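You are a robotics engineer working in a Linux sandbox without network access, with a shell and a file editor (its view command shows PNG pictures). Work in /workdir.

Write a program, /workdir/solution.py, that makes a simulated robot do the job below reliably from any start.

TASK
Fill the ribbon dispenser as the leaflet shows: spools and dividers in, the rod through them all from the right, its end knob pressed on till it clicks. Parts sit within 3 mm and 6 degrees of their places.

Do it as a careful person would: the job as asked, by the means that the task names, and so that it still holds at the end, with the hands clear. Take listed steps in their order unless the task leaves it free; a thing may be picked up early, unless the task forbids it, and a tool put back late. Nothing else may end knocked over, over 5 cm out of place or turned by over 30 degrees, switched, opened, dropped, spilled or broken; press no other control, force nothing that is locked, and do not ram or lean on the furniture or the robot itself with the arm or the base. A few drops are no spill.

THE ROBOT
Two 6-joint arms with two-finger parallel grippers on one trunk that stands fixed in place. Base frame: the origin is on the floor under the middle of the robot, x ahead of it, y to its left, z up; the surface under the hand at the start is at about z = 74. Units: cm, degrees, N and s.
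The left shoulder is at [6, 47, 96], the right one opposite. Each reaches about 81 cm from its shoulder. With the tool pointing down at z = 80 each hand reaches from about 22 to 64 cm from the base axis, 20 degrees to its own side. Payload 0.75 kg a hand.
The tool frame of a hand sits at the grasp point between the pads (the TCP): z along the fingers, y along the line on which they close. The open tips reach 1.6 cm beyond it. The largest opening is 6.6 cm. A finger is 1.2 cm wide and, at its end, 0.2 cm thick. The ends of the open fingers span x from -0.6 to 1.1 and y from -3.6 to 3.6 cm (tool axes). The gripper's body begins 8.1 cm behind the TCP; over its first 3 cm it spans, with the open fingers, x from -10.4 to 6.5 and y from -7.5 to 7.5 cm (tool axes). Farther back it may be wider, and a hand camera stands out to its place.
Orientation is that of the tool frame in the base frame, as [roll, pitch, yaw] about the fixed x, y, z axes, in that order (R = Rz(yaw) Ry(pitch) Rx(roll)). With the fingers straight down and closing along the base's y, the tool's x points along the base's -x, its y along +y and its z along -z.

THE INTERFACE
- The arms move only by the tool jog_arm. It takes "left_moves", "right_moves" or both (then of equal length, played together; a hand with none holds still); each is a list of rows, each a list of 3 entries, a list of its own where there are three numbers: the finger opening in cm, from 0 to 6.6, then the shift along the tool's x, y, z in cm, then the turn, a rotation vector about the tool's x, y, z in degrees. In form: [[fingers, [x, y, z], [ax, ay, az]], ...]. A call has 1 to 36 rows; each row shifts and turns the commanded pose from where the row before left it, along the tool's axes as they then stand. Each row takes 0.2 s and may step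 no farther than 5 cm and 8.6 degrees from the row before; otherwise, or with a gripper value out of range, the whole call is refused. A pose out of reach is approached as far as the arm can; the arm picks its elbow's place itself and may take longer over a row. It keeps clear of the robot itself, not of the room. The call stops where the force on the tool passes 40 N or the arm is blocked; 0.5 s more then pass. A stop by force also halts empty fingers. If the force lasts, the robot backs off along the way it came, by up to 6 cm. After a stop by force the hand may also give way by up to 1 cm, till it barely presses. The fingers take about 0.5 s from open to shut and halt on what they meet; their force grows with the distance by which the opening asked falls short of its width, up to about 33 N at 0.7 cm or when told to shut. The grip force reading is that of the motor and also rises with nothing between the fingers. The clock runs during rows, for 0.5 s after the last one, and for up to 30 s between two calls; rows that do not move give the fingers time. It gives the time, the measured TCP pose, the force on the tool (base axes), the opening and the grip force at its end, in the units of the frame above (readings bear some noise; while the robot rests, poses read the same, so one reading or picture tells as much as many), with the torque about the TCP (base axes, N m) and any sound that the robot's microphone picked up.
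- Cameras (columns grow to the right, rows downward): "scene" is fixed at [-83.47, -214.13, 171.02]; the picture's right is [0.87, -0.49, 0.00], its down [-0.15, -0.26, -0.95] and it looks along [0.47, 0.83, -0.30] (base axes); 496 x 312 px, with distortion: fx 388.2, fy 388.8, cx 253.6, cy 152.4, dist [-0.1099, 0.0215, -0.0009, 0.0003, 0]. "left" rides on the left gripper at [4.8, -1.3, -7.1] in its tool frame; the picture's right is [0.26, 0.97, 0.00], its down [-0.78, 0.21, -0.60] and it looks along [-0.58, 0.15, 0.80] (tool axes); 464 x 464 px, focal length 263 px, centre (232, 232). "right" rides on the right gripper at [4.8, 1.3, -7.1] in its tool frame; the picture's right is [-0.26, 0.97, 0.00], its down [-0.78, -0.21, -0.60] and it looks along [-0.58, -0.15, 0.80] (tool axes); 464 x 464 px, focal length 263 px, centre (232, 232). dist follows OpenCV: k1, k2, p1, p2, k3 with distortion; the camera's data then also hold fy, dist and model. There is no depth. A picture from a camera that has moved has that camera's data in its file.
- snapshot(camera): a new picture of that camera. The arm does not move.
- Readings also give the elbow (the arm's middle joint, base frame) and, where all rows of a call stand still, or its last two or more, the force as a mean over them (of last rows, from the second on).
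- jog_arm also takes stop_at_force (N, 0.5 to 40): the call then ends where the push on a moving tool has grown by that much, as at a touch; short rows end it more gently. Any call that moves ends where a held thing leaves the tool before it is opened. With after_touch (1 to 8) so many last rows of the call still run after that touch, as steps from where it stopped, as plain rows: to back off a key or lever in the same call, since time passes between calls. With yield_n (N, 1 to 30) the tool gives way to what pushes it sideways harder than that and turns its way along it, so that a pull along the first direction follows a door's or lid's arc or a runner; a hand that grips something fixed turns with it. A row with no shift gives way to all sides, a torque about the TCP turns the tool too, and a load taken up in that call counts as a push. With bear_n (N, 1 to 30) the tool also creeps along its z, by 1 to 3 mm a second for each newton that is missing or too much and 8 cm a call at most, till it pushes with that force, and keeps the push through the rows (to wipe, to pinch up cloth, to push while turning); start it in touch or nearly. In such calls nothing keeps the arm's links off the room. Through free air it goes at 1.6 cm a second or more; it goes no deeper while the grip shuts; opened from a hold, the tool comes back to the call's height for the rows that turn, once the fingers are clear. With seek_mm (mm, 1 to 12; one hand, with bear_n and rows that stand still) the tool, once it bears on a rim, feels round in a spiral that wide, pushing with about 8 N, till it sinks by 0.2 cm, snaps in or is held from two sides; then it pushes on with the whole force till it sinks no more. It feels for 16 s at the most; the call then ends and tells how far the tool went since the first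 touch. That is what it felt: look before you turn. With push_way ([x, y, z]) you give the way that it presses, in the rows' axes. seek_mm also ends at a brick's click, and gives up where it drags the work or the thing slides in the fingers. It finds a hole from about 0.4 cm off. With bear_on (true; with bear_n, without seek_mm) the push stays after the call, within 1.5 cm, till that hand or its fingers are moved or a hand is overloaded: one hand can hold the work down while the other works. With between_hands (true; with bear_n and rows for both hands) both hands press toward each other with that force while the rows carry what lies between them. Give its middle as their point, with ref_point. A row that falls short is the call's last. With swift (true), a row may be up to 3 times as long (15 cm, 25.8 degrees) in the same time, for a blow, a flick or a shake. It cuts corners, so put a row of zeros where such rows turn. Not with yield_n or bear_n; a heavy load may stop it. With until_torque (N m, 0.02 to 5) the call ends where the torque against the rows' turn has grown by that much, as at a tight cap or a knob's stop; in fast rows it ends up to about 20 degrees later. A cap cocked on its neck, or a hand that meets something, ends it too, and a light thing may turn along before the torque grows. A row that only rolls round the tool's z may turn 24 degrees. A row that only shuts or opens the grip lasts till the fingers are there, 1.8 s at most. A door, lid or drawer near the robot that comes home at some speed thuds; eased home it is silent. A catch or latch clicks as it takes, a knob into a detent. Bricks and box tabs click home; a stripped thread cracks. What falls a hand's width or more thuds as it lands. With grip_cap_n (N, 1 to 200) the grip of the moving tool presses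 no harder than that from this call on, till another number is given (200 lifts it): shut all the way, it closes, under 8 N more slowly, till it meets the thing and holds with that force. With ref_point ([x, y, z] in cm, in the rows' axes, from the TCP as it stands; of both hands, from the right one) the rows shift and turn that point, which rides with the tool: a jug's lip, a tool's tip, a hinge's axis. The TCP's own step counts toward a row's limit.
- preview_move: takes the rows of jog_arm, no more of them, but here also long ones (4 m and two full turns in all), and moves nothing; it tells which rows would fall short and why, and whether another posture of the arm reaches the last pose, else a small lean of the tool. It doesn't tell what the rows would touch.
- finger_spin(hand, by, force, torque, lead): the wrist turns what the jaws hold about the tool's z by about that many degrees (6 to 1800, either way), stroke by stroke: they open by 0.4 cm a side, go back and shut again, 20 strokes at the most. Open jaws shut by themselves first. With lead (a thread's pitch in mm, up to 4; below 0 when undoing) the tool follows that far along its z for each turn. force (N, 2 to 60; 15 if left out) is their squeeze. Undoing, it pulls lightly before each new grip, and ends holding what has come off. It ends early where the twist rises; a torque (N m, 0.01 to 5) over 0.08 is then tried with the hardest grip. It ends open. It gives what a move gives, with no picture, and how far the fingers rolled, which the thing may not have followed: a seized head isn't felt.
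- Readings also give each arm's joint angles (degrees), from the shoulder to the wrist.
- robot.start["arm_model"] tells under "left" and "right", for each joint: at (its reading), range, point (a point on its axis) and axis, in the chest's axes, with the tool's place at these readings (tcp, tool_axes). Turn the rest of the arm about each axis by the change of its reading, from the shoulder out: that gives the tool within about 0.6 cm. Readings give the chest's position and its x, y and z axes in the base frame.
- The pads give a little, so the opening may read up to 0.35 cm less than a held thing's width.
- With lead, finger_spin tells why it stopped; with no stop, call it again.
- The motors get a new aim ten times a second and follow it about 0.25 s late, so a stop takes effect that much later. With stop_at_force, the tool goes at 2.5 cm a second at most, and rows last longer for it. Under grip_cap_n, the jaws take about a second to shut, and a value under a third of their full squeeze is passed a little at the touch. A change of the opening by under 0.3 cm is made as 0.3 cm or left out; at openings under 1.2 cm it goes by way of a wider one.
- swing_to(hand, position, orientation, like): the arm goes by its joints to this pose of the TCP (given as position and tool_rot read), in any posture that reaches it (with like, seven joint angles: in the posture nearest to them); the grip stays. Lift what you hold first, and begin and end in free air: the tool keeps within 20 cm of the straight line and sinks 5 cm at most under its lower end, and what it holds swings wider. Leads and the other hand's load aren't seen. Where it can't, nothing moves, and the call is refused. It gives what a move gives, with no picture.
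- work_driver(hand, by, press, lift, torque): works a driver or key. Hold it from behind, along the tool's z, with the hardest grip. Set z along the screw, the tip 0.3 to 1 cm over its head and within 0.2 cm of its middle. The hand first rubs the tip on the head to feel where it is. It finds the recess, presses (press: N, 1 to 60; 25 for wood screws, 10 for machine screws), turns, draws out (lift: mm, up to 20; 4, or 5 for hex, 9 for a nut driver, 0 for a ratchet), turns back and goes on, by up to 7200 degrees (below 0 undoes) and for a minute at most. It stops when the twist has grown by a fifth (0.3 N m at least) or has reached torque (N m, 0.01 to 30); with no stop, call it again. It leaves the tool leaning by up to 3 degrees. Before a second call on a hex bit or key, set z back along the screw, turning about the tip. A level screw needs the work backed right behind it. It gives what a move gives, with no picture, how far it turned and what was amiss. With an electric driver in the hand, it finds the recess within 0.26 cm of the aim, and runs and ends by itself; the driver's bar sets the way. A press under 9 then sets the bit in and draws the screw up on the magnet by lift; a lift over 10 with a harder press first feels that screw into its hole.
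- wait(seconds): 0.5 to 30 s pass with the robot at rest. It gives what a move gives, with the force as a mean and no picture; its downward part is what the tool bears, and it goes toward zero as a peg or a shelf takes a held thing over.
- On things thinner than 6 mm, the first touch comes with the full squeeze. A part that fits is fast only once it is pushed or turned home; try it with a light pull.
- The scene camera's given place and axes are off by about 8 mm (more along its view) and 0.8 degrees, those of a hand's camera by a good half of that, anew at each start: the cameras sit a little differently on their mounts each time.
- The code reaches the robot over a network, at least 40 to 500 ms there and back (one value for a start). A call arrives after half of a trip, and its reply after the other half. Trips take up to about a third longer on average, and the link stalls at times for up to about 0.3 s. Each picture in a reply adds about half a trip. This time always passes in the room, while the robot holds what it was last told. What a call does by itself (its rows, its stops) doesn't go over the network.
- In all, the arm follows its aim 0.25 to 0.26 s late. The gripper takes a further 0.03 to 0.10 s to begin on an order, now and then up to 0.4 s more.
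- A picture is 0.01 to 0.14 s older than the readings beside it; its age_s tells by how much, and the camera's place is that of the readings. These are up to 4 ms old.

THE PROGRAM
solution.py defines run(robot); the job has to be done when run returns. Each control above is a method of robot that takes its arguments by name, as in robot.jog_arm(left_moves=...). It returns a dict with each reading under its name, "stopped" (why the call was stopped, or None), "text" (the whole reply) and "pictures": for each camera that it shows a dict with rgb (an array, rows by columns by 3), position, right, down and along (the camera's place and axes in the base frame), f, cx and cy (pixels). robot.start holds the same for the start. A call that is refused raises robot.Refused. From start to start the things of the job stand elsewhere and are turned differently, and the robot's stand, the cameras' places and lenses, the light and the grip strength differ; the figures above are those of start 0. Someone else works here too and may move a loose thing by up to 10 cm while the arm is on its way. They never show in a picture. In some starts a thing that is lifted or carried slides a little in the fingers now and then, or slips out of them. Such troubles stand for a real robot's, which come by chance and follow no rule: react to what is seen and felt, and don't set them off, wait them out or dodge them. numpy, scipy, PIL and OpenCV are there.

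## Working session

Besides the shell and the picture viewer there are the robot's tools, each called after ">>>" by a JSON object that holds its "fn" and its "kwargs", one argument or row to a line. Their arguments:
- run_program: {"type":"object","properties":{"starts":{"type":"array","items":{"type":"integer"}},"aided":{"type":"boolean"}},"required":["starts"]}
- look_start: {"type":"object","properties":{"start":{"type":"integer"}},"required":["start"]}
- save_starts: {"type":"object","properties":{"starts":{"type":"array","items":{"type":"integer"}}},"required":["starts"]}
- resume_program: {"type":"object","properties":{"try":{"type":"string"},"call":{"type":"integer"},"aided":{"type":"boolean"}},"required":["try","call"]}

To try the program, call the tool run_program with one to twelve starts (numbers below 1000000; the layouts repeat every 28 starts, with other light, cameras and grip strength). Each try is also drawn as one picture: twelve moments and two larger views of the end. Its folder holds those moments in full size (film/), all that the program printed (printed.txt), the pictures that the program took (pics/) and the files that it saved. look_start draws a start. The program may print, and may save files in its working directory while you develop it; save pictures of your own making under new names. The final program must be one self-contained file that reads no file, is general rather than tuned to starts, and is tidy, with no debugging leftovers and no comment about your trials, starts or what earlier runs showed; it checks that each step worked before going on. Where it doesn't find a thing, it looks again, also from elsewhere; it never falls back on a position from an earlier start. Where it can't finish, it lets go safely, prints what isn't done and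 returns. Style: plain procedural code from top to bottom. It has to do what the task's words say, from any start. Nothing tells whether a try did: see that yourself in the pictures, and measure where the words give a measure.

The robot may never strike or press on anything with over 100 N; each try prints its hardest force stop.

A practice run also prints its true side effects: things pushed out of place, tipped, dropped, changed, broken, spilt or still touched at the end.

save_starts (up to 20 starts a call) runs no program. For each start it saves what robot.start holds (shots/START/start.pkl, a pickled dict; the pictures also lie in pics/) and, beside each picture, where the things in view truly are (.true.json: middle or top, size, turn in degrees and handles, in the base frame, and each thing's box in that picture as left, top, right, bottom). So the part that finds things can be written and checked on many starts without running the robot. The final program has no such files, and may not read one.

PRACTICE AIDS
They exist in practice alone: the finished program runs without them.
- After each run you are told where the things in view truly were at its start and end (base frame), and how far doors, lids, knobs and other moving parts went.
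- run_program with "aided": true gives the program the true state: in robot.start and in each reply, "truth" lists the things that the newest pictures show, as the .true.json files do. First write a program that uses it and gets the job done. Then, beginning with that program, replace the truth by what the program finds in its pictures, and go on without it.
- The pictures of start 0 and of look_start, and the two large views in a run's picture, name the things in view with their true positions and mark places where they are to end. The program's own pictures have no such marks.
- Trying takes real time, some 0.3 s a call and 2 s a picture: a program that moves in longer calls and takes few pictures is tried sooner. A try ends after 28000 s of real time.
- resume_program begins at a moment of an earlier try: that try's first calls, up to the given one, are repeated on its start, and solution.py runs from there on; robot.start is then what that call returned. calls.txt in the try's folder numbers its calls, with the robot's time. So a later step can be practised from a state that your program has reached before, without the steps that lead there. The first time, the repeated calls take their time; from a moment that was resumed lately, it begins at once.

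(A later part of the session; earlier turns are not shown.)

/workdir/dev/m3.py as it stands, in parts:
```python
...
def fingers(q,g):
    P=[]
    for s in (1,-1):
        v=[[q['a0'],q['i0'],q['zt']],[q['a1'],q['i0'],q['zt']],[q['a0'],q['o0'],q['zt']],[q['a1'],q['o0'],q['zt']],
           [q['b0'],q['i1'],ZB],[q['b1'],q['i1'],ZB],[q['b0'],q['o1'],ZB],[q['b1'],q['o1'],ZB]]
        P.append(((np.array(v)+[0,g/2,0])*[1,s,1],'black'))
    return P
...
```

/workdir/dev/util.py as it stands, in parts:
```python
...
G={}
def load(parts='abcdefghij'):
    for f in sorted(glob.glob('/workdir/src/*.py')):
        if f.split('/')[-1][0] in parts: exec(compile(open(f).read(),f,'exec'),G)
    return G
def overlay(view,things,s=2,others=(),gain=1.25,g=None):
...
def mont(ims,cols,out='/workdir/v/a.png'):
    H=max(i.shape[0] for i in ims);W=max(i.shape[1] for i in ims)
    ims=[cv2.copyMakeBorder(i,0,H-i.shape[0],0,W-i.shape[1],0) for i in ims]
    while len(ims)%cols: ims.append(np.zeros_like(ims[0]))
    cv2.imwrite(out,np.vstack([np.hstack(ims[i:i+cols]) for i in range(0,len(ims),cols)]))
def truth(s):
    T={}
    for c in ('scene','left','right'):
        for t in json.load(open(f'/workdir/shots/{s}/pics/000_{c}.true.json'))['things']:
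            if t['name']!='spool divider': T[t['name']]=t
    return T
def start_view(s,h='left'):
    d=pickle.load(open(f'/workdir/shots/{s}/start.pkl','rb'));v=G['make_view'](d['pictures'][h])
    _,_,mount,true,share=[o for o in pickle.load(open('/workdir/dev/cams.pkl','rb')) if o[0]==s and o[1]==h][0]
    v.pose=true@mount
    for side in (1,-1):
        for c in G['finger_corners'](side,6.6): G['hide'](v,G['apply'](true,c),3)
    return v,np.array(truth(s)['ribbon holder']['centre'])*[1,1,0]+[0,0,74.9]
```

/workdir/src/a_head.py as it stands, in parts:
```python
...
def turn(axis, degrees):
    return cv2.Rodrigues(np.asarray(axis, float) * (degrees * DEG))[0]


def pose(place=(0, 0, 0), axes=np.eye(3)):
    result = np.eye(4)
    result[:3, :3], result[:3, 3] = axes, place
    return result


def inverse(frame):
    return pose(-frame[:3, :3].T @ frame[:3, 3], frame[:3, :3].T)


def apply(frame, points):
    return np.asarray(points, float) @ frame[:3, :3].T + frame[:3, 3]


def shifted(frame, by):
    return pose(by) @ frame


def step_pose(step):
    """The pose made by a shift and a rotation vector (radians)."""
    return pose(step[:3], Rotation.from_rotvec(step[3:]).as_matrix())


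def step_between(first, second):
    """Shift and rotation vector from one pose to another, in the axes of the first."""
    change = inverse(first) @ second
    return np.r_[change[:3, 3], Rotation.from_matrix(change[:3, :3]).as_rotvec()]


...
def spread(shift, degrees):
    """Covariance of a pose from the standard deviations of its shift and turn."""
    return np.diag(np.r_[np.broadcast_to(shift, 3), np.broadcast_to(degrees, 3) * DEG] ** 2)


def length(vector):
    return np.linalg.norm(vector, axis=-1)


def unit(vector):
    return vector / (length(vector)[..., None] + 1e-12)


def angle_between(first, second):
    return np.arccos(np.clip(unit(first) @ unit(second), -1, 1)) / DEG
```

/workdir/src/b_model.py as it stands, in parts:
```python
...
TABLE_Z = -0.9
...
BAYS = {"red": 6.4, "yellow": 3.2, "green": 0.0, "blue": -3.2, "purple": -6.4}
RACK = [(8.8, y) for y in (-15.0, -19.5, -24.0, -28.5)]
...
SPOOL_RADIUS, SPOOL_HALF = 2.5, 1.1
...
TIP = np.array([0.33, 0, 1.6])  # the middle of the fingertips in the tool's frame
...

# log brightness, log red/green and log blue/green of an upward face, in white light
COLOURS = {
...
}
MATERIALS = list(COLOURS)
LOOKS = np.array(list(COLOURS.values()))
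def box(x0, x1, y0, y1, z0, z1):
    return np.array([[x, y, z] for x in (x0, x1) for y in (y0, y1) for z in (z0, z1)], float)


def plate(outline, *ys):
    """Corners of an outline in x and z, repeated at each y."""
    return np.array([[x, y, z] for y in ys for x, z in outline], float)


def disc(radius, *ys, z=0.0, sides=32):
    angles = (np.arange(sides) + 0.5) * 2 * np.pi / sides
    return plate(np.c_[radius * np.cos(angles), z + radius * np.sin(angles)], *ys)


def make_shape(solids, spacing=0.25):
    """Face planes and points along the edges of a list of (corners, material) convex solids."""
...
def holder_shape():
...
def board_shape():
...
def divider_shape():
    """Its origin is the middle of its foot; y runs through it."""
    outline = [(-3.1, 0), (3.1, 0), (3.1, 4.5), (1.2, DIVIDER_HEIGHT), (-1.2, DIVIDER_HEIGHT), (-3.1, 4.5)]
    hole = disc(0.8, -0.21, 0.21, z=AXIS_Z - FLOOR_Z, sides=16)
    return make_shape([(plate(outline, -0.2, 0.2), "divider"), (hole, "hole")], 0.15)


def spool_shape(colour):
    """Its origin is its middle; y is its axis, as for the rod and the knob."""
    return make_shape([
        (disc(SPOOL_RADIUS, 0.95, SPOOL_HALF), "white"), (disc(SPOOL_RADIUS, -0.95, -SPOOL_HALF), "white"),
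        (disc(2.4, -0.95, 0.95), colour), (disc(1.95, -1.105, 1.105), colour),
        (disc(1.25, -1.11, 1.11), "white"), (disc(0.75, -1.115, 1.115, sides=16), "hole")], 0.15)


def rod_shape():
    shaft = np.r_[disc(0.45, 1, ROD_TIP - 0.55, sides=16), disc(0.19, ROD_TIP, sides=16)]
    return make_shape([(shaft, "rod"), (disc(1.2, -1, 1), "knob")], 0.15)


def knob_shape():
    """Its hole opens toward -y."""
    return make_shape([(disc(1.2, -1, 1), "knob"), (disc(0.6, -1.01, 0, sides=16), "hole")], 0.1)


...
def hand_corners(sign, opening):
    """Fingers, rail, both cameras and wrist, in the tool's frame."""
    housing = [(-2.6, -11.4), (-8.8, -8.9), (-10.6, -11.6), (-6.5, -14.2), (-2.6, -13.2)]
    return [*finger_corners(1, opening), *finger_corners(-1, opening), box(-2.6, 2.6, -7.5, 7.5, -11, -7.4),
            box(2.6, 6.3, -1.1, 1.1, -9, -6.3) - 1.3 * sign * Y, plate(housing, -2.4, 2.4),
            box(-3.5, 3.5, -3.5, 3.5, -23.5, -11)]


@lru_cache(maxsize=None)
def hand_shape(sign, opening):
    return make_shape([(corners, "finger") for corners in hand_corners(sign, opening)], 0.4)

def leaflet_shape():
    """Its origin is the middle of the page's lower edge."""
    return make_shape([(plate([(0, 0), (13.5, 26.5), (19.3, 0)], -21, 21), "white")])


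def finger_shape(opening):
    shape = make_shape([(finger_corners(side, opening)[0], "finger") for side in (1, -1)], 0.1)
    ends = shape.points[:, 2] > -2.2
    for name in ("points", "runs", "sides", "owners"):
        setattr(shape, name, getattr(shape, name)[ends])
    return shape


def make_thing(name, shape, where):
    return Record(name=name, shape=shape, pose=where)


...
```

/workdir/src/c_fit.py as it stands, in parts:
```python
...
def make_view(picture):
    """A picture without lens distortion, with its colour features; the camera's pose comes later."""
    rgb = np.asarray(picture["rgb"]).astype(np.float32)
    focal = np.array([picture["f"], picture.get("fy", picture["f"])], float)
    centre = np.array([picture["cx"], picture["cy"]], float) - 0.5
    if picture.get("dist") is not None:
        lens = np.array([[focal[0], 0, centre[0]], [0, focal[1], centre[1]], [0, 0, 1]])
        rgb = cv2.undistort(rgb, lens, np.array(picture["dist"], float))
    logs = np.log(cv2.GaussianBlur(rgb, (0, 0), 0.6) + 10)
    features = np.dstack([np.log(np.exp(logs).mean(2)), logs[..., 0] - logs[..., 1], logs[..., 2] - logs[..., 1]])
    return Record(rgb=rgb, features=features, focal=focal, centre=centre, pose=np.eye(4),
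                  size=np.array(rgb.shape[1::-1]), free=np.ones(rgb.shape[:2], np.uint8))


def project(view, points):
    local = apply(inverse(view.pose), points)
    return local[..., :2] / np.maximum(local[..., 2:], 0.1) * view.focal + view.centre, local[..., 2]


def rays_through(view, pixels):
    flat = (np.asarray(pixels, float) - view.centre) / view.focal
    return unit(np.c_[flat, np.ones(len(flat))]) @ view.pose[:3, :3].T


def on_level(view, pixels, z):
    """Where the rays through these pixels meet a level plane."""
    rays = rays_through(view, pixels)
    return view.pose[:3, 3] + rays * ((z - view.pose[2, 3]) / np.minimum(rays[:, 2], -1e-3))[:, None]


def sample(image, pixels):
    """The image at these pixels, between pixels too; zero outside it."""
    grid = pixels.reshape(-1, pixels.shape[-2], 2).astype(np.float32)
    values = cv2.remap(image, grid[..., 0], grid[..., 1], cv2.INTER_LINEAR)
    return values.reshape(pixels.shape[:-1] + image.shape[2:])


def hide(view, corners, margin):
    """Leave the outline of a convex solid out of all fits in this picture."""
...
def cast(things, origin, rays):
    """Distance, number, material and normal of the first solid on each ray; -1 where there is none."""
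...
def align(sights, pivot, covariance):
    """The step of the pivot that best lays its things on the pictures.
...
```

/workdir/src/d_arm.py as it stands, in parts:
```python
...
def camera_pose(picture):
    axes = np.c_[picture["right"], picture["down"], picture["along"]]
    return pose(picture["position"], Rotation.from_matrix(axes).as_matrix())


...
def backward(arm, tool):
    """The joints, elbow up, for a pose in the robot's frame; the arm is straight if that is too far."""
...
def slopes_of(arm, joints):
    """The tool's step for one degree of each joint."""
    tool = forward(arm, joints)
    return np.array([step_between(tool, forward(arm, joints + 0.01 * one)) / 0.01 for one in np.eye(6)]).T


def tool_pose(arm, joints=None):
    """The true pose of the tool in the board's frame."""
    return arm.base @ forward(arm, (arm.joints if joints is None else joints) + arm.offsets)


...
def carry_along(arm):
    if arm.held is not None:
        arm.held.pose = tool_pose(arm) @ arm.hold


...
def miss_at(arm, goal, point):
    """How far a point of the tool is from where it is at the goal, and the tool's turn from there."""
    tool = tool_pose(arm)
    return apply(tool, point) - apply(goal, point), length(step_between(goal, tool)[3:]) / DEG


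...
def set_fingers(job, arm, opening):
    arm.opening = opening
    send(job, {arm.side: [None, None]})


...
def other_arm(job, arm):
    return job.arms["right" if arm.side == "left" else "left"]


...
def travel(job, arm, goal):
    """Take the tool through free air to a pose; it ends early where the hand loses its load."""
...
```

```bash
cd /workdir && python3 - <<'EOF'
s=open('src/b_model.py').read()
a=s.index('# log brightness');b=s.index('MATERIALS = ')
s=s[:a]+'''# logarithms of brightness, red / green and blue / green of an upward face, less those of white
COLOURS = {
    "teal": (-0.7, -0.5, 0.03), "brown": (-0.4, 0.23, -0.24), "board": (-0.2, 0.12, -0.18),
    "divider": (-0.35, 0.15, -0.25), "rod": (-0.6, 0.26, -0.28), "knob": (-0.95, 0.3, -0.21),
    "table": (-0.42, -0.03, 0.02), "white": (0.0, 0.0, 0.0), "finger": (-1.5, 0.0, 0.0),
    "hole": (-0.7, 0.0, 0.0), "red": (-0.7, 0.95, 0.04), "yellow": (-0.3, 0.18, -0.95),
    "green": (-0.8, -0.48, -0.35), "blue": (-0.65, -0.21, 0.47), "purple": (-0.5, 0.36, 0.62),
}
DAYLIGHT = np.float32([0.02, -0.11])    # the last two for white
'''+s[b:]
s=s.replace('disc(1.95, -1.105','disc(1.82, -1.105').replace('disc(1.25, -1.11, 1.11)','disc(1.27, -1.11, 1.11)').replace('disc(0.75, -1.115','disc(0.72, -1.115')
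s=s.replace('''def leaflet_shape():
    """Its origin is the middle of the page's lower edge."""
    return make_shape([(plate([(0, 0), (13.5, 26.5), (19.3, 0)], -21, 21), "white")])
''','''def leaflet_shape(height=26.5, rim=0.0):
    """Its origin is the middle of the page's lower edge; a rim of table round it helps to find it."""
    lean = 0.51 * height
    stand = [(plate([(0, 0), (lean, height), (lean + 5.8, 0)], -21, 21), "white")]
    return make_shape(stand + [(box(-rim, 4 * rim, -21 - rim, 21 + rim, -0.1, 0), "table")] * (rim > 0))
''')
s=s.replace('''    return Record(name=name, shape=shape, pose=where)''','''    return Record(name=name, shape=shape, pose=where, lost=False)''')
open('src/b_model.py','w').write(s)
s=open('src/c_fit.py').read()
s=s.rstrip()+'''


# ---------------------------------------------------------------- searching pictures

def likeness(view, material):
    """For each pixel, from -1 to 1, how much it looks like a material; zero where it is hidden."""
    if material not in view.likeness:
        light, tint = view.features[..., 0] - view.white, view.features[..., 1:] - DAYLIGHT
        strength, wanted = length(tint), np.array(COLOURS[material])
        if material == "hole":
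            like = 0 * light
        elif material == "white":
            like = np.minimum((light + 0.25) / 0.15, (0.22 - strength) / 0.1)
        elif material == "table":
            like = np.maximum((-0.25 - light) / 0.15, (strength - 0.14) / 0.05)
        else:
            aside = np.arccos(np.clip(unit(tint) @ unit(wanted[1:]), -1, 1)) / DEG
            like = np.minimum((22 - aside) / 8, (strength / length(wanted[1:]) - 0.45) / 0.15)
            like = np.minimum(like, (wanted[0] + 0.5 - light) / 0.1 if material == "knob" else (light + 1.9) / 0.2)
        view.likeness[material] = (like.clip(-1, 1) * view.free).astype(np.float32)
    return view.likeness[material]


def patches(view, material, least=8):
    """The middles of the patches of a material in the picture, largest first."""
    mask = cv2.morphologyEx(np.uint8(likeness(view, material) > 0), cv2.MORPH_CLOSE, np.ones((5, 5)))
    _, _, sizes, middles = cv2.connectedComponentsWithStats(mask)
    areas = sizes[1:, cv2.CC_STAT_AREA]
    return middles[1:][np.argsort(-areas)[:(areas >= least).sum()]]


def cover(view, thing, shifts, cell, others):
    """For each shift of a thing, the area on which the picture agrees with it, less that on which it does not."""
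    eye, corners = view.pose[:3, 3], apply(thing.pose, thing.shape.corners)
    middle = (corners.min(0) + corners.max(0)) / 2
    right = unit(np.cross(middle - eye, view.pose[:3, 1]))
    span = np.arange(-1.2, 1.2, cell / length(corners - middle).max()) * length(corners - middle).max()
    grid = np.array(list(product(span, span))) @ [right, unit(np.cross(middle - eye, right))]
    rays = unit(middle + grid - eye)
    distance, solid, material, _ = cast([thing] + others, eye, rays)
    total = np.zeros(len(shifts))
    for kind in set(material[(solid >= 0) & (solid < len(thing.shape.radii))]):
        mine = (material == kind) & (solid < len(thing.shape.radii))
        pixels = project(view, eye + rays[mine] * distance[mine, None] + shifts[:, None])[0]
        agree = sample(likeness(view, MATERIALS[kind]), pixels.clip(-9, 9999)).sum(1)
        total += agree * (0.3 if MATERIALS[kind] in ("white", "table") else 1)
    return total * cell ** 2


def search(views, shape, poses, reach, cell, others=()):
    """Each pose, shifted on its level to where the thing fits best, with its score; the best come first."""
    span = np.arange(-reach, reach + 0.01, cell)
    shifts = np.array(list(product(span, span, [0])))
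    found = []
    for where in poses:
        total = sum(cover(view, make_thing("", shape, where), shifts, cell, list(others)) for view in views)
        found.append((total.max(), shifted(where, shifts[total.argmax()])))
    return sorted(found, key=lambda hit: -hit[0])
'''
s=s.replace('''free=np.ones(rgb.shape[:2], np.uint8))''','''free=np.ones(rgb.shape[:2], np.uint8),
                  white=np.percentile(features[..., 0], 97), likeness={})''')
open('src/c_fit.py','w').write(s)
EOF
cat > src/e_see.py <<'EOF'
# ---------------------------------------------------------------- seeing

def take_view(job, arm):
    """A new picture of a hand's camera, placed as the arm's model has it, with the hands left out."""
    picture = job.robot.snapshot(camera=arm.side)["pictures"][arm.side]
    arm.joints = backward(arm, camera_pose(picture) @ inverse(arm.told_mount))
    carry_along(arm)
    view, other = make_view(picture), other_arm(job, arm)
    view.pose = tool_pose(arm) @ arm.mount
    for corners in hand_corners(arm.sign, arm.width)[:4]:
        hide(view, apply(tool_pose(arm), corners), 3)
    for corners in hand_corners(other.sign, other.width):
        hide(view, apply(tool_pose(other), corners), 3)
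    return view


def calibrate_camera(job, arm):
    """Find how the camera sits on its hand from the fingers in its pictures."""
    sights = []
    for opening in (2.6, WIDE_OPEN):
        set_fingers(job, arm, opening)
        view = make_view(job.robot.snapshot(camera=arm.side)["pictures"][arm.side])
        view.pose = arm.told_mount
        sights.append((view, [make_thing("fingers", finger_shape(arm.width), pose())], []))
    fit = align(sights, arm.told_mount, spread(0.4, 0.4))
    if fit.share < 0.5:
        return False
    arm.mount = arm.told_mount @ inverse(step_pose(fit.step))
    return True


def besides(job, *names):
    return [thing for name, thing in job.things.items() if name not in names and not thing.lost]


def look(job, arm):
    """A picture located against board and holder; a Kalman step learns the arm's errors from it."""
    view, tool = take_view(job, arm), tool_pose(arm)
    back = tool[:3, :3].T
    slopes = np.c_[np.block([[back, back @ np.cross(np.eye(3), tool[:3, 3]).T], [0 * back, back]]),
                   slopes_of(arm, arm.joints + arm.offsets)]
    arm.doubt += np.diag(np.r_[[0.01] * 3, [0] * 3, [0.02] * 6] ** 2)
    prior = slopes @ arm.doubt @ slopes.T + spread(0.05, 0.15)
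    kit = [job.things["board"], job.things["holder"]]
    fit = align([(view, kit, besides(job, "board", "holder"))], tool, prior)
    view.located = fit.share > 0.45 and fit.support > 50
    if view.located:
        gain = arm.doubt @ slopes.T @ np.linalg.inv(prior)
        change = gain @ step_between(step_pose(fit.step), pose())
        arm.base, arm.offsets = step_pose(change[:6]) @ arm.base, arm.offsets + change[6:]
        arm.doubt -= gain @ (prior - np.linalg.inv(np.linalg.inv(prior) + fit.information)) @ gain.T
        view.pose = tool @ inverse(step_pose(fit.step)) @ arm.mount
        carry_along(arm)
    measure_light(job, view)
    return view


def measure_light(job, view):
    """Take the brightness of white from that of the board."""
    spots = np.array(list(product(np.arange(-12, 13, 2), np.arange(-35, 36, 2), [0])))
    pixels, depth = project(view, spots)
    pixels = pixels[(depth > 1) & (sample(view.free, pixels.clip(-9, 9999)) > 0)]
    if len(pixels) > 20:
        view.white = np.percentile(sample(view.features, pixels)[:, 0], 65) - COLOURS["board"][0]


def fit_thing(job, thing, views, doubt, pivot=None):
    """Fit a thing to pictures without changing it; the doubt is about the pivot's axes."""
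    pivot = thing.pose if pivot is None else pivot
    fit = align([(view, [thing], besides(job, thing.name)) for view in views], pivot, doubt)
    fit.pose = pivot @ step_pose(fit.step) @ inverse(pivot) @ thing.pose
    return fit


def locate(job, thing, views, doubt, pivot=None):
    """Bring a thing's pose up to date; tells if it was seen near where it was thought to be."""
    fit = fit_thing(job, thing, views, doubt, pivot)
    seen = fit.share > 0.42 and fit.support > 15
    if seen:
        thing.pose = fit.pose
    return seen


def locate_held(job, arm, views, slack=1.0):
    """Find how a thing lies in the fingers."""
    doubt = spread(np.array([0.25, 0.06, 0.25]) * slack, np.array([1.2, 4, 1.2]) * slack)
    seen = locate(job, arm.held, views, doubt, tool_pose(arm) @ pose(TIP))
    arm.hold = inverse(tool_pose(arm)) @ arm.held.pose
    return seen


def locate_holder(job, views):
    """The holder has a little play between its stops."""
    holder = job.things["holder"]
    if locate(job, holder, views, spread((0.06, 0.06, 1e-3), (1e-3, 1e-3, 0.3))):
        holder.pose = pose(holder.pose[:3, 3] * [1, 1, 0], turn(Z, yaw_of(holder.pose)))


def yaw_of(frame):
    return np.arctan2(frame[1, 0], frame[0, 0]) / DEG


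def aimed(arm, target, yaw, tilt, distance):
    """A pose whose camera has the target at this distance, in the part of the picture below the fingers."""
    axes = turn(Z, yaw) @ turn(Y, 180 - tilt)
    sight = unit(np.array([-0.33, 0.09 * arm.sign, 0.94]))
    return pose(target - axes @ (arm.mount[:3, 3] + distance * sight), axes)


def look_from(job, arm, goal):
    if length(miss_at(arm, goal, TIP)[0]) > 1.5 or miss_at(arm, goal, TIP)[1] > 5:
        travel(job, arm, goal)
    return look(job, arm)


def find_holder(job, view):
    """The holder's rough pose from the teal in a picture, or None."""
    spots = [spot for spot in on_level(view, patches(view, "teal", 150)[:6], 2) if length(spot[:2]) < 62]
    poses = [pose(spot * [1, 1, 0], turn(Z, yaw)) for spot in spots[:3] for yaw in range(-18, 19, 6)]
    found = search([view], job.things["holder"].shape, poses, 6, 0.6)
    return found[0][1] if found and found[0][0] > 35 else None


def find_leaflet(job, views):
    """Locate the leaflet behind the board; tells if it was seen."""
    leaflet = make_thing("leaflet", leaflet_shape(), pose())
    poses = [pose((x, y, TABLE_Z), turn(Z, yaw)) for x in (19, 31) for y in range(-24, 25, 12)
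             for yaw in range(-20, 21, 4)]
    fits = []
    for _, leaflet.pose in search(views, leaflet_shape(7, 2.5), poses, 6, 1.2, besides(job, "leaflet", "board"))[:4]:
        fits.append(fit_thing(job, leaflet, views, spread((0.8, 1.2, 0.03), (0.05, 0.4, 2))))
    best = max(fits, key=lambda fit: fit.merit)
    if best.support < 25:
        return False
    leaflet.pose = best.pose
    job.things["leaflet"] = leaflet
    return True


def ground_at(place):
    return 0.0 if abs(place[0]) < 13 and abs(place[1]) < 36 else TABLE_Z


def spool_poses(view, pixel):
    """Ways in which a spool could stand or lie at this pixel."""
    poses = []
    for height, axes in [(SPOOL_HALF, turn(X, 90))] + [(SPOOL_RADIUS, turn(Z, yaw)) for yaw in range(0, 180, 15)]:
        ground = ground_at(on_level(view, [pixel], height)[0])
        poses.append(pose(on_level(view, [pixel], ground + height)[0], axes))
    return poses


def find_spool(job, colour, view):
    """Search a picture for a spool; tells if it was found."""
    spool, fits = make_thing(colour, spool_shape(colour), pose()), []
    others = besides(job, colour)
    pixels = patches(view, colour)[:12]
    spots = on_level(view, pixels, 2.5)
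    in_front = cast(others, view.pose[:3, 3], rays_through(view, pixels))[0] > length(spots - view.pose[:3, 3]) - 4
    for pixel in pixels[in_front & (np.abs(spots[:, :2]) < 58).all(1)][:3]:
        for score, spool.pose in search([view], spool.shape, spool_poses(view, pixel), 2.4, 0.3, others)[:3]:
            if score > 1:
                level = np.diag([0.35, 0.35, 0.2, 2 * DEG, 2 * DEG, 7 * DEG]) ** 2
                fits.append(fit_thing(job, spool, [view], level, pose(spool.pose[:3, 3])))
    best = max(fits, key=lambda fit: fit.merit, default=None)
    if best is None or best.share < 0.42 or best.support < 15:
        return False
    spool.pose = best.pose
    job.things[colour] = spool
    return True
EOF
python3 - <<'EOF'
s=open('/workdir/src/b_model.py').read()
for f in ('spool_shape(colour)','leaflet_shape(height'):
    s=s.replace('def '+f,'@lru_cache(maxsize=None)\ndef '+f)
open('/workdir/src/b_model.py','w').write(s)
EOF
cd dev && cat > t9.py <<'EOF'
from util import *
globals().update(load())
np.set_printoptions(suppress=True,linewidth=200,precision=1)
dv=divider_shape();ims=[]
kit=[make_thing('holder',holder_shape(),pose()),make_thing('board',board_shape(),pose()),make_thing('rod',rod_shape(),pose((-9.1,-31,2.0))),make_thing('knob',knob_shape(),pose((-7,15.5,1.36)))]+[make_thing(f'd{y}',dv,pose((x,y,0))) for x,y in RACK]
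ft=G['fit_thing'];fits=[]
def ft2(*a,**k):
    f=ft(*a,**k);fits.append(f);return f
G['fit_thing']=ft2
for s in map(int,sys.argv[1:] or range(28)):
    v,O=start_view(s);w,_=start_view(s,'right');T=truth(s);job=Record(things={t.name:t for t in kit});t0=time.time()
    measure_light(job,v);measure_light(job,w);msg=''
    H=find_holder(job,w);msg+='H '+str(None if H is None else np.r_[H[:2,3],yaw_of(H)])
    fits.clear()
    if find_leaflet(job,[v,w] if s!=2 else [v]):
        L=job.things['leaflet'].pose;b=max(fits,key=lambda f:f.merit);msg+=f" L {(apply(L,[9.65,0,0])+O-T['leaflet']['centre'])[:2]} {yaw_of(L)-T['leaflet']['yaw']-90:.1f} {b.share:.2f} {b.support:.0f}"
    t1=time.time()
    for c in BAYS:
        fits.clear();t=T.get(c+' satin spool')
        if find_spool(job,c,v):
            P=job.things[c].pose;b=max(fits,key=lambda f:f.merit);flat=t['foot_top_z'][1]-t['foot_top_z'][0]<3
            e=length(P[:3,3]+O-t['centre']);a=angle_between(P[:3,1],Z if flat else turn(Z,t['yaw'])[:,0]);a=min(a,180-a)
            msg+=f" | {c[0]} {e:.1f} {a:.0f} {b.share:.2f}"+('!!' if e>.6 or a>8 else '')
        else: msg+=f" | {c[0]} --"
    print(s,msg,'%.1f %.1f'%(t1-t0,time.time()-t1))
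    ims.append(overlay(v,[t for t in job.things.values() if t not in kit] if 0 else [t for n,t in job.things.items() if n in BAYS or n=='leaflet'],1.3))
if len(ims)<=6: mont(ims,3)
EOF
python3 t9.py
```

```text
0 H [0.3 0.3 0. ] | r 0.1 2 0.90 | y 0.2 0 0.68 | g 0.1 1 0.84 | b 0.1 0 0.84 | p 0.1 0 0.84 2.4 2.4
1 H [0.3 0.2 0. ] | r 0.1 1 0.82 | y 1.0 1 0.81!! | g 0.0 1 0.74 | b 0.1 0 0.95 | p 0.1 0 0.85 2.4 1.5
2 H None | r -- | y 0.1 1 0.82 | g 0.1 1 0.79 | b 0.1 1 0.96 | p 0.1 1 0.73 1.3 1.4
3 H [-0.   0.1  0. ] | r 0.2 0 0.72 | y 0.1 0 0.62 | g 0.1 0 0.81 | b 0.1 1 0.85 | p 0.1 1 0.81 2.7 1.8
4 H [0.1 0.6 0. ] | r 0.1 1 0.88 | y 0.2 1 0.65 | g -- | b 0.1 0 0.86 | p 0.0 0 0.81 2.5 1.5Traceback (most recent call last):
  File "/workdir/dev/t9.py", line 16, in <module>
    L=job.things['leaflet'].pose;b=max(fits,key=lambda f:f.merit);msg+=f" L {(apply(L,[9.65,0,0])+O-T['leaflet']['centre'])[:2]} {yaw_of(L)-T['leaflet']['yaw']-90:.1f} {b.share:.2f} {b.support:.0f}"
                                                                                                    ~^^^^^^^^^^^
KeyError: 'leaflet'
```

```bash
cd /workdir/dev && cat > t10.py <<'EOF'
from util import *
globals().update(load())
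np.set_printoptions(suppress=True,linewidth=200,precision=1)
ims=[]
for s in (1,3,13):
    v,O=start_view(s);w,_=start_view(s,'right');t=truth(s)['leaflet']
    L=pose(np.array(t['centre'])*[1,1,0]+[0,0,74]-O,turn(Z,t['yaw']+90))@pose((-9.65,0,0))
    for u in (v,w):
        measure_light(None,u)
        ims.append(overlay(u,[make_thing('l',leaflet_shape(),L)],1.3,gain=1))
    poses = [pose((x, y, TABLE_Z), turn(Z, yaw)) for x in (19, 31) for y in range(-24, 25, 12) for yaw in range(-20, 21, 4)]
    for sc,P in search([v,w],leaflet_shape(7,2.5),poses,6,1.2)[:3]: print(s,sc,P[:3,3],yaw_of(P),'true',L[:3,3],yaw_of(L))
    ims.append(cv2.resize(np.dstack([likeness(v,'white')*127+128]*3).astype(np.uint8)[::-1,::-1],None,fx=1.3,fy=1.3))
mont(ims,3)
EOF
python3 t10.py
```

```text
1 105.94860603332519 [37.  -2.4 -0.9] 0.0 true [22.2 -1.6 -0.9] -4.0
1 104.61359069824218 [37.  -6.  -0.9] -4.0 true [22.2 -1.6 -0.9] -4.0
1 101.95549118041993 [37.  -6.  -0.9] -8.0 true [22.2 -1.6 -0.9] -4.0
3 76.4820754623413 [37.   8.4 -0.9] 12.0 true [26.1  7.  -0.9] -1.0
3 76.0481021118164 [37.   7.2 -0.9] 8.0 true [26.1  7.  -0.9] -1.0
3 73.87154159545898 [37.   6.  -0.9] 8.0 true [26.1  7.  -0.9] -1.0
13 99.26001274108887 [37.  -1.2 -0.9] 12.0 true [24.4 -1.8 -0.9] 6.0
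13 96.55661350250244 [37.  -1.2 -0.9] 8.0 true [24.4 -1.8 -0.9] 6.0
13 95.04103546142578 [37.  -1.2 -0.9] 16.0 true [24.4 -1.8 -0.9] 6.0
```

View /workdir/v/a.png

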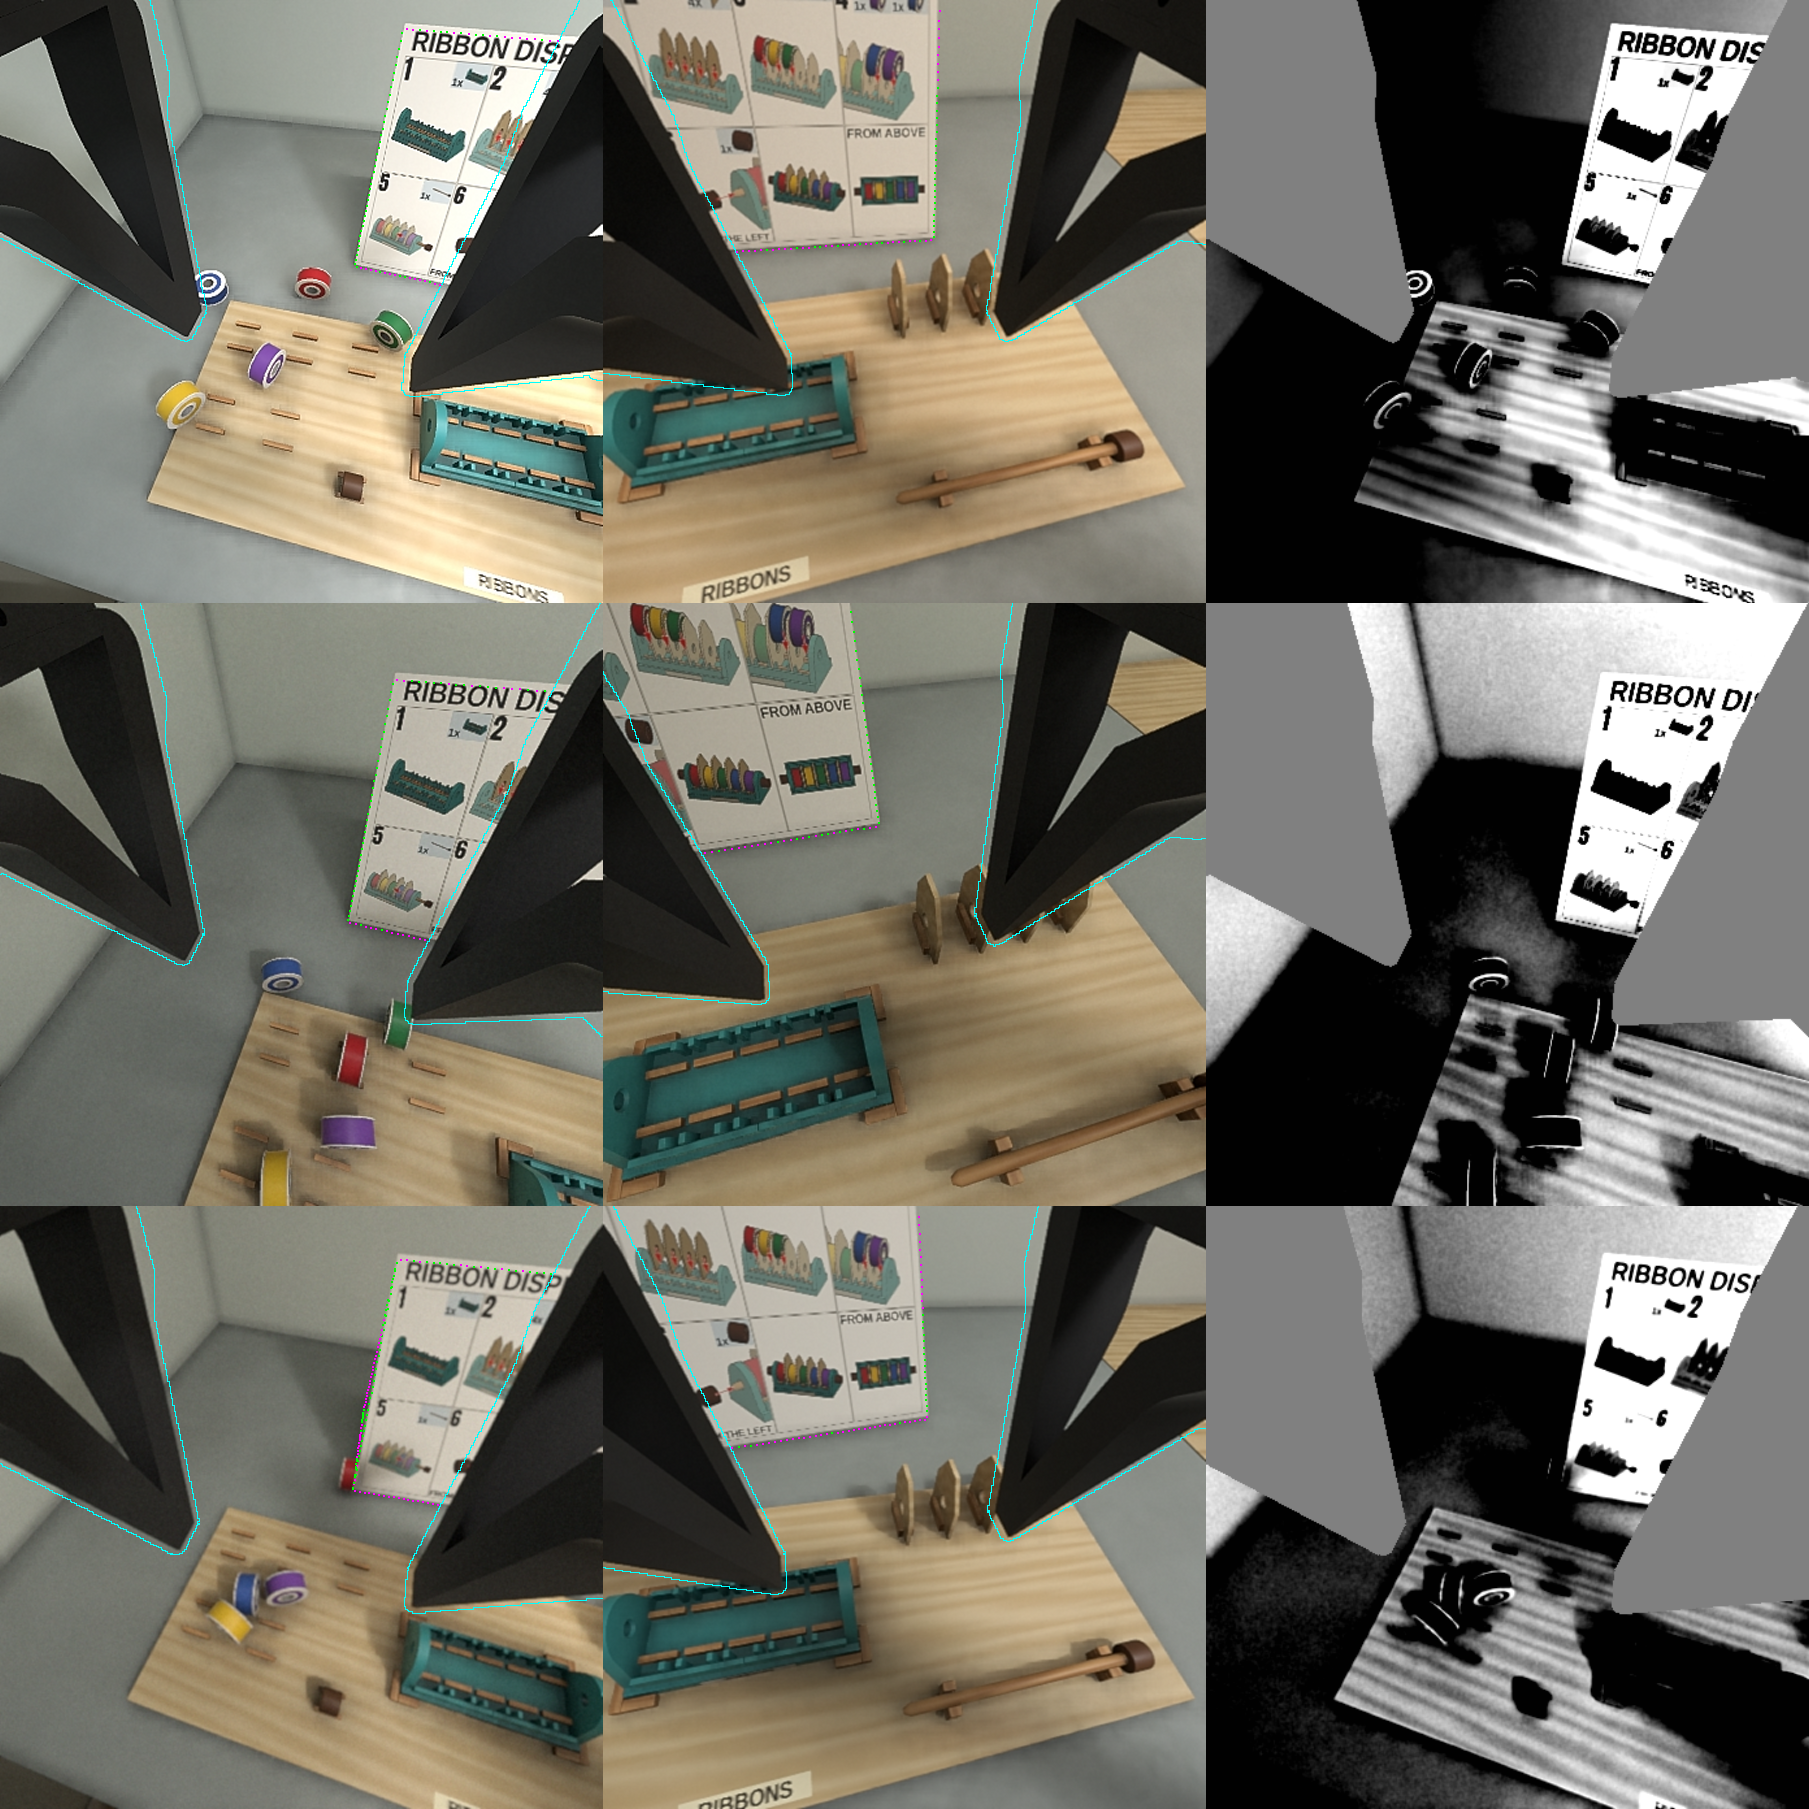

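```bash
cd /workdir && python3 - <<'EOF'
s=open('src/b_model.py').read()
a=s.index('def leaflet_shape');b=s.index('def finger_shape')
s=s[:a]+'''def leaflet_shape():
    """Its origin is on the table, under the middle of the page's lower edge."""
    return make_shape([(plate([(0, 0.3), (13.2, 26.9), (19.3, 0.3)], -21, 21), "white")], 0.15)


'''+s[b:]
s=s.replace('''DAYLIGHT = np.float32([0.02, -0.11])    # the last two for white
''','')
open('src/b_model.py','w').write(s)
s=open('src/c_fit.py').read()
s=s.replace("white=np.percentile(features[..., 0], 97)","white=np.array([np.percentile(features[..., 0], 97), 0.02, -0.11])")
a=s.index("        light, tint = view.features");b=s.index("        else:\n            aside")
s=s[:a]+'''        light, tint = view.features[..., 0] - view.white[0], view.features[..., 1:] - view.white[1:]
        strength, wanted = length(tint), np.array(COLOURS[material])
        if material == "hole":
            like = 0 * light
        elif material == "white":
            like = np.minimum((light + 0.4) / 0.2, (0.16 - strength) / 0.08)
'''+s[b:]
s=s.replace('in ("white", "table")','== "white"')
open('src/c_fit.py','w').write(s)
s=open('src/e_see.py').read()
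s=s.replace('''    """Take the brightness of white from that of the board."""''','''    """Take brightness and tint of white from those of the board."""''')
s=s.replace('''        view.white = np.percentile(sample(view.features, pixels)[:, 0], 65) - COLOURS["board"][0]''','''        view.white = np.median(sample(view.features, pixels), axis=0) - COLOURS["board"]''')
a=s.index('def find_leaflet');b=s.index('def ground_at')
s=s[:a]+'''def page_contrast(view, rim, inward):
    """How much a rim, given in any number of places, looks like that of a white page."""
    inside, outside = (project(view, rim + way * inward)[0].clip(-9, 9999) for way in (0.5, -0.9))
    step = sample(view.features, inside)[..., 0] - sample(view.features, outside)[..., 0]
    like = np.minimum(sample(likeness(view, "white"), inside) + 0.7, (step - 0.07) / 0.12).clip(-1, 1)
    return (like * sample(view.free, inside) * sample(view.free, outside)).sum(1)


def find_leaflet(job, views):
    """Locate the leaflet behind the board by the rim of its page; tells if it was seen."""
    up = unit(np.array([13.2, 0, 26.6]))
    rim = [(y * Y + 0.3 * Z, up) for y in np.arange(-20, 21, 1.6)]
    rim += [(side * 21 * Y + 0.3 * Z + high * up, -side * Y) for side in (1, -1) for high in np.arange(1, 20, 1.6)]
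    rim, inward = np.swapaxes(rim, 0, 1)
    best = 0, None
    for x in np.arange(12, 44, 0.5):
        places = np.array([(x, y, TABLE_Z) for y in np.arange(-30, 30, 0.5)])
        for axes in (turn(Z, yaw) for yaw in range(-24, 25, 2)):
            scores = sum(page_contrast(view, places[:, None] + rim @ axes.T, inward @ axes.T) for view in views)
            best = max(best, (scores.max(), pose(places[scores.argmax()], axes)), key=lambda hit: hit[0])
    if best[0] < 14:
        return False
    job.things["leaflet"] = make_thing("leaflet", leaflet_shape(), best[1])
    locate(job, job.things["leaflet"], views, spread((0.3, 0.3, 0.03), (0.05, 0.3, 0.8)))
    return True


'''+s[b:]
open('src/e_see.py','w').write(s)
s=open('dev/t9.py').read()
s=s.replace("if find_leaflet(job,[v,w] if s!=2 else [v]):","if find_leaflet(job,[v,w] if s!=2 else [v]) and 'leaflet' in T:")
open('dev/t9.py','w').write(s)
EOF
cd dev; python3 t9.py
```

```text
0 H [0.3 0.3 0. ] L [0.3 0.1] -0.4 0.55 29 | r 0.1 2 0.94 | y 0.2 0 0.67 | g 0.1 1 0.85 | b 0.1 0 0.84 | p 0.1 1 0.83 3.6 2.3
1 H [0.3 0.2 0. ] L [0.2 0. ] -0.0 0.73 62 | r 0.2 4 0.80 | y 1.0 1 0.81!! | g 0.1 1 0.75 | b 0.1 0 0.95 | p 0.1 1 0.86 3.7 1.6
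2 H None | r -- | y 0.1 1 0.83 | g 0.1 1 0.79 | b 0.1 1 0.96 | p 0.1 1 0.73 1.5 1.5
3 H [-0.   0.1  0. ] L [0.3 0. ] -0.3 0.76 58 | r 0.2 0 0.72 | y 0.1 0 0.63 | g 0.1 1 0.81 | b 0.1 1 0.84 | p 0.1 1 0.78 3.7 1.8
4 H [0.1 0.5 0. ] | r 0.1 1 0.87 | y 0.2 0 0.66 | g -- | b 0.1 1 0.87 | p 0.0 0 0.81 3.5 1.4
5 H [-0.2  0.   0. ] | r 1.1 1 0.87!! | y 0.1 0 0.71 | g 0.2 0 0.79 | b 0.1 0 0.92 | p 0.1 1 0.85 3.6 1.9
6 H [-0.1 -0.1  0. ] L [0.2 0.1] 0.5 0.55 57 | r 0.1 1 0.72 | y 0.2 1 0.66 | g 0.1 2 0.73 | b 0.1 3 0.80 | p 0.1 0 0.84 3.7 2.6
7 H [0.4 0.4 0. ] | r 0.0 0 0.80 | y 0.1 1 0.84 | g 0.2 6 0.73 | b -- | p 0.0 3 0.76 3.6 1.3
8 H [0.3 0.3 0. ] | r 0.1 1 0.59 | y 0.2 1 0.65 | g -- | b -- | p 0.1 1 0.70 3.6 1.3
9 H [-0.2  0.1  0. ] | r 0.2 0 0.73 | y 0.2 2 0.60 | g 0.1 1 0.87 | b 0.2 1 0.70 | p 0.1 1 0.76 3.5 1.8
10 H [0.3 0.3 0. ] L [ 0.1 -0.2] 0.3 0.61 71 | r 0.2 5 0.60 | y 0.2 1 0.70 | g 0.0 1 0.78 | b 0.1 1 0.94 | p 0.2 0 0.83 3.7 2.1
11 H None | r 0.4 10 0.65!! | y 0.1 1 0.81 | g -- | b -- | p 0.1 0 0.85 3.5 1.4
12 H [-0.1  0.2  0. ] L [ 1.1 -0. ] 1.1 0.46 47 | r 0.0 0 0.88 | y 0.3 2 0.72 | g 0.1 1 0.72 | b 0.1 0 0.93 | p 0.1 2 0.85 3.7 1.8
13 H [0.4 0.6 0. ] L [1.  0.1] -0.1 0.47 51 | r -- | y 0.0 1 0.70 | g -- | b 0.1 1 0.85 | p 0.1 1 0.74 3.8 1.4
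14 H [0.4 3.3 0. ] L [ 0.2 -0.1] -0.6 0.85 55 | r 0.1 1 0.88 | y 0.1 1 0.76 | g 0.0 3 0.70 | b 0.1 1 0.83 | p 0.1 2 0.80 3.2 1.8
15 H [-0.1  0.2  0. ] | r 1.1 0 0.74!! | y 0.2 1 0.81 | g -- | b -- | p 0.0 1 0.67 3.6 2.0
16 H [-0.1  0.2  0. ] | r 0.2 1 0.80 | y 0.2 0 0.62 | g 0.2 2 0.83 | b 0.1 2 0.87 | p 0.1 1 0.78 3.5 1.5
17 H [-0.1  0.5  0. ] L [ 0.5 -0. ] 0.7 0.52 28 | r 0.2 3 0.66 | y 0.2 0 0.54 | g 0.1 4 0.78 | b 0.1 0 0.85 | p 0.1 0 0.75 3.4 3.4
18 H [-0.2  0.1  0. ] L [ 0.2 -0.1] -0.1 0.86 62 | r 0.1 2 0.77 | y 0.1 1 0.72 | g -- | b 0.1 1 0.80 | p 0.2 1 0.76 3.3 1.8
19 H [-0.   0.3  0. ] L [0.3 0. ] -0.7 0.67 61 | r 0.2 2 0.77 | y 0.3 0 0.72 | g -- | b 0.1 0 0.88 | p 0.1 2 0.86 3.6 1.9
20 H [-0.1  0.   0. ] L [0.3 0. ] -0.1 0.77 53 | r 0.1 0 0.60 | y 0.3 1 0.74 | g 0.0 2 0.77 | b 0.1 1 0.85 | p 0.1 1 0.73 3.6 4.0
21 H None | r 0.0 1 0.78 | y 0.2 1 0.71 | g -- | b 0.1 1 0.96 | p 0.1 1 0.73 3.4 1.8
22 H [0.2 0.3 0. ] | r 0.2 0 0.87 | y 0.1 1 0.66 | g 0.1 1 0.77 | b 0.2 3 0.81 | p 0.2 0 0.84 3.6 2.2
23 H [-0.1  0.2  0. ] | r 0.1 1 0.74 | y 0.3 2 0.80 | g 0.2 3 0.75 | b -- | p 0.2 1 0.79 3.8 1.7
24 H [-0.1  0.1  0. ] L [1.1 0.1] 0.8 0.52 41 | r 0.1 1 0.86 | y 0.1 0 0.83 | g 0.0 1 0.79 | b -- | p 0.0 1 0.86 4.1 2.0
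25 H [-0.   0.1  0. ] L [0.2 0.2] -0.2 0.53 48 | r 0.4 4 0.75 | y 0.1 1 0.85 | g 0.2 1 0.68 | b 0.1 0 0.79 | p 0.1 1 0.72 4.1 3.4
26 H [-0.1  0.4  0. ] L [0.4 0.1] -2.0 0.46 30 | r 0.1 1 0.92 | y 0.3 1 0.81 | g 0.2 0 0.67 | b 0.1 0 0.95 | p 0.1 1 0.82 3.9 2.0
27 H [-0.   0.3  0. ] L [0.2 0. ] 0.1 0.81 59 | r 0.1 0 0.84 | y 0.1 0 0.86 | g 0.1 1 0.79 | b -- | p 0.0 0 0.86 3.8 2.0
```

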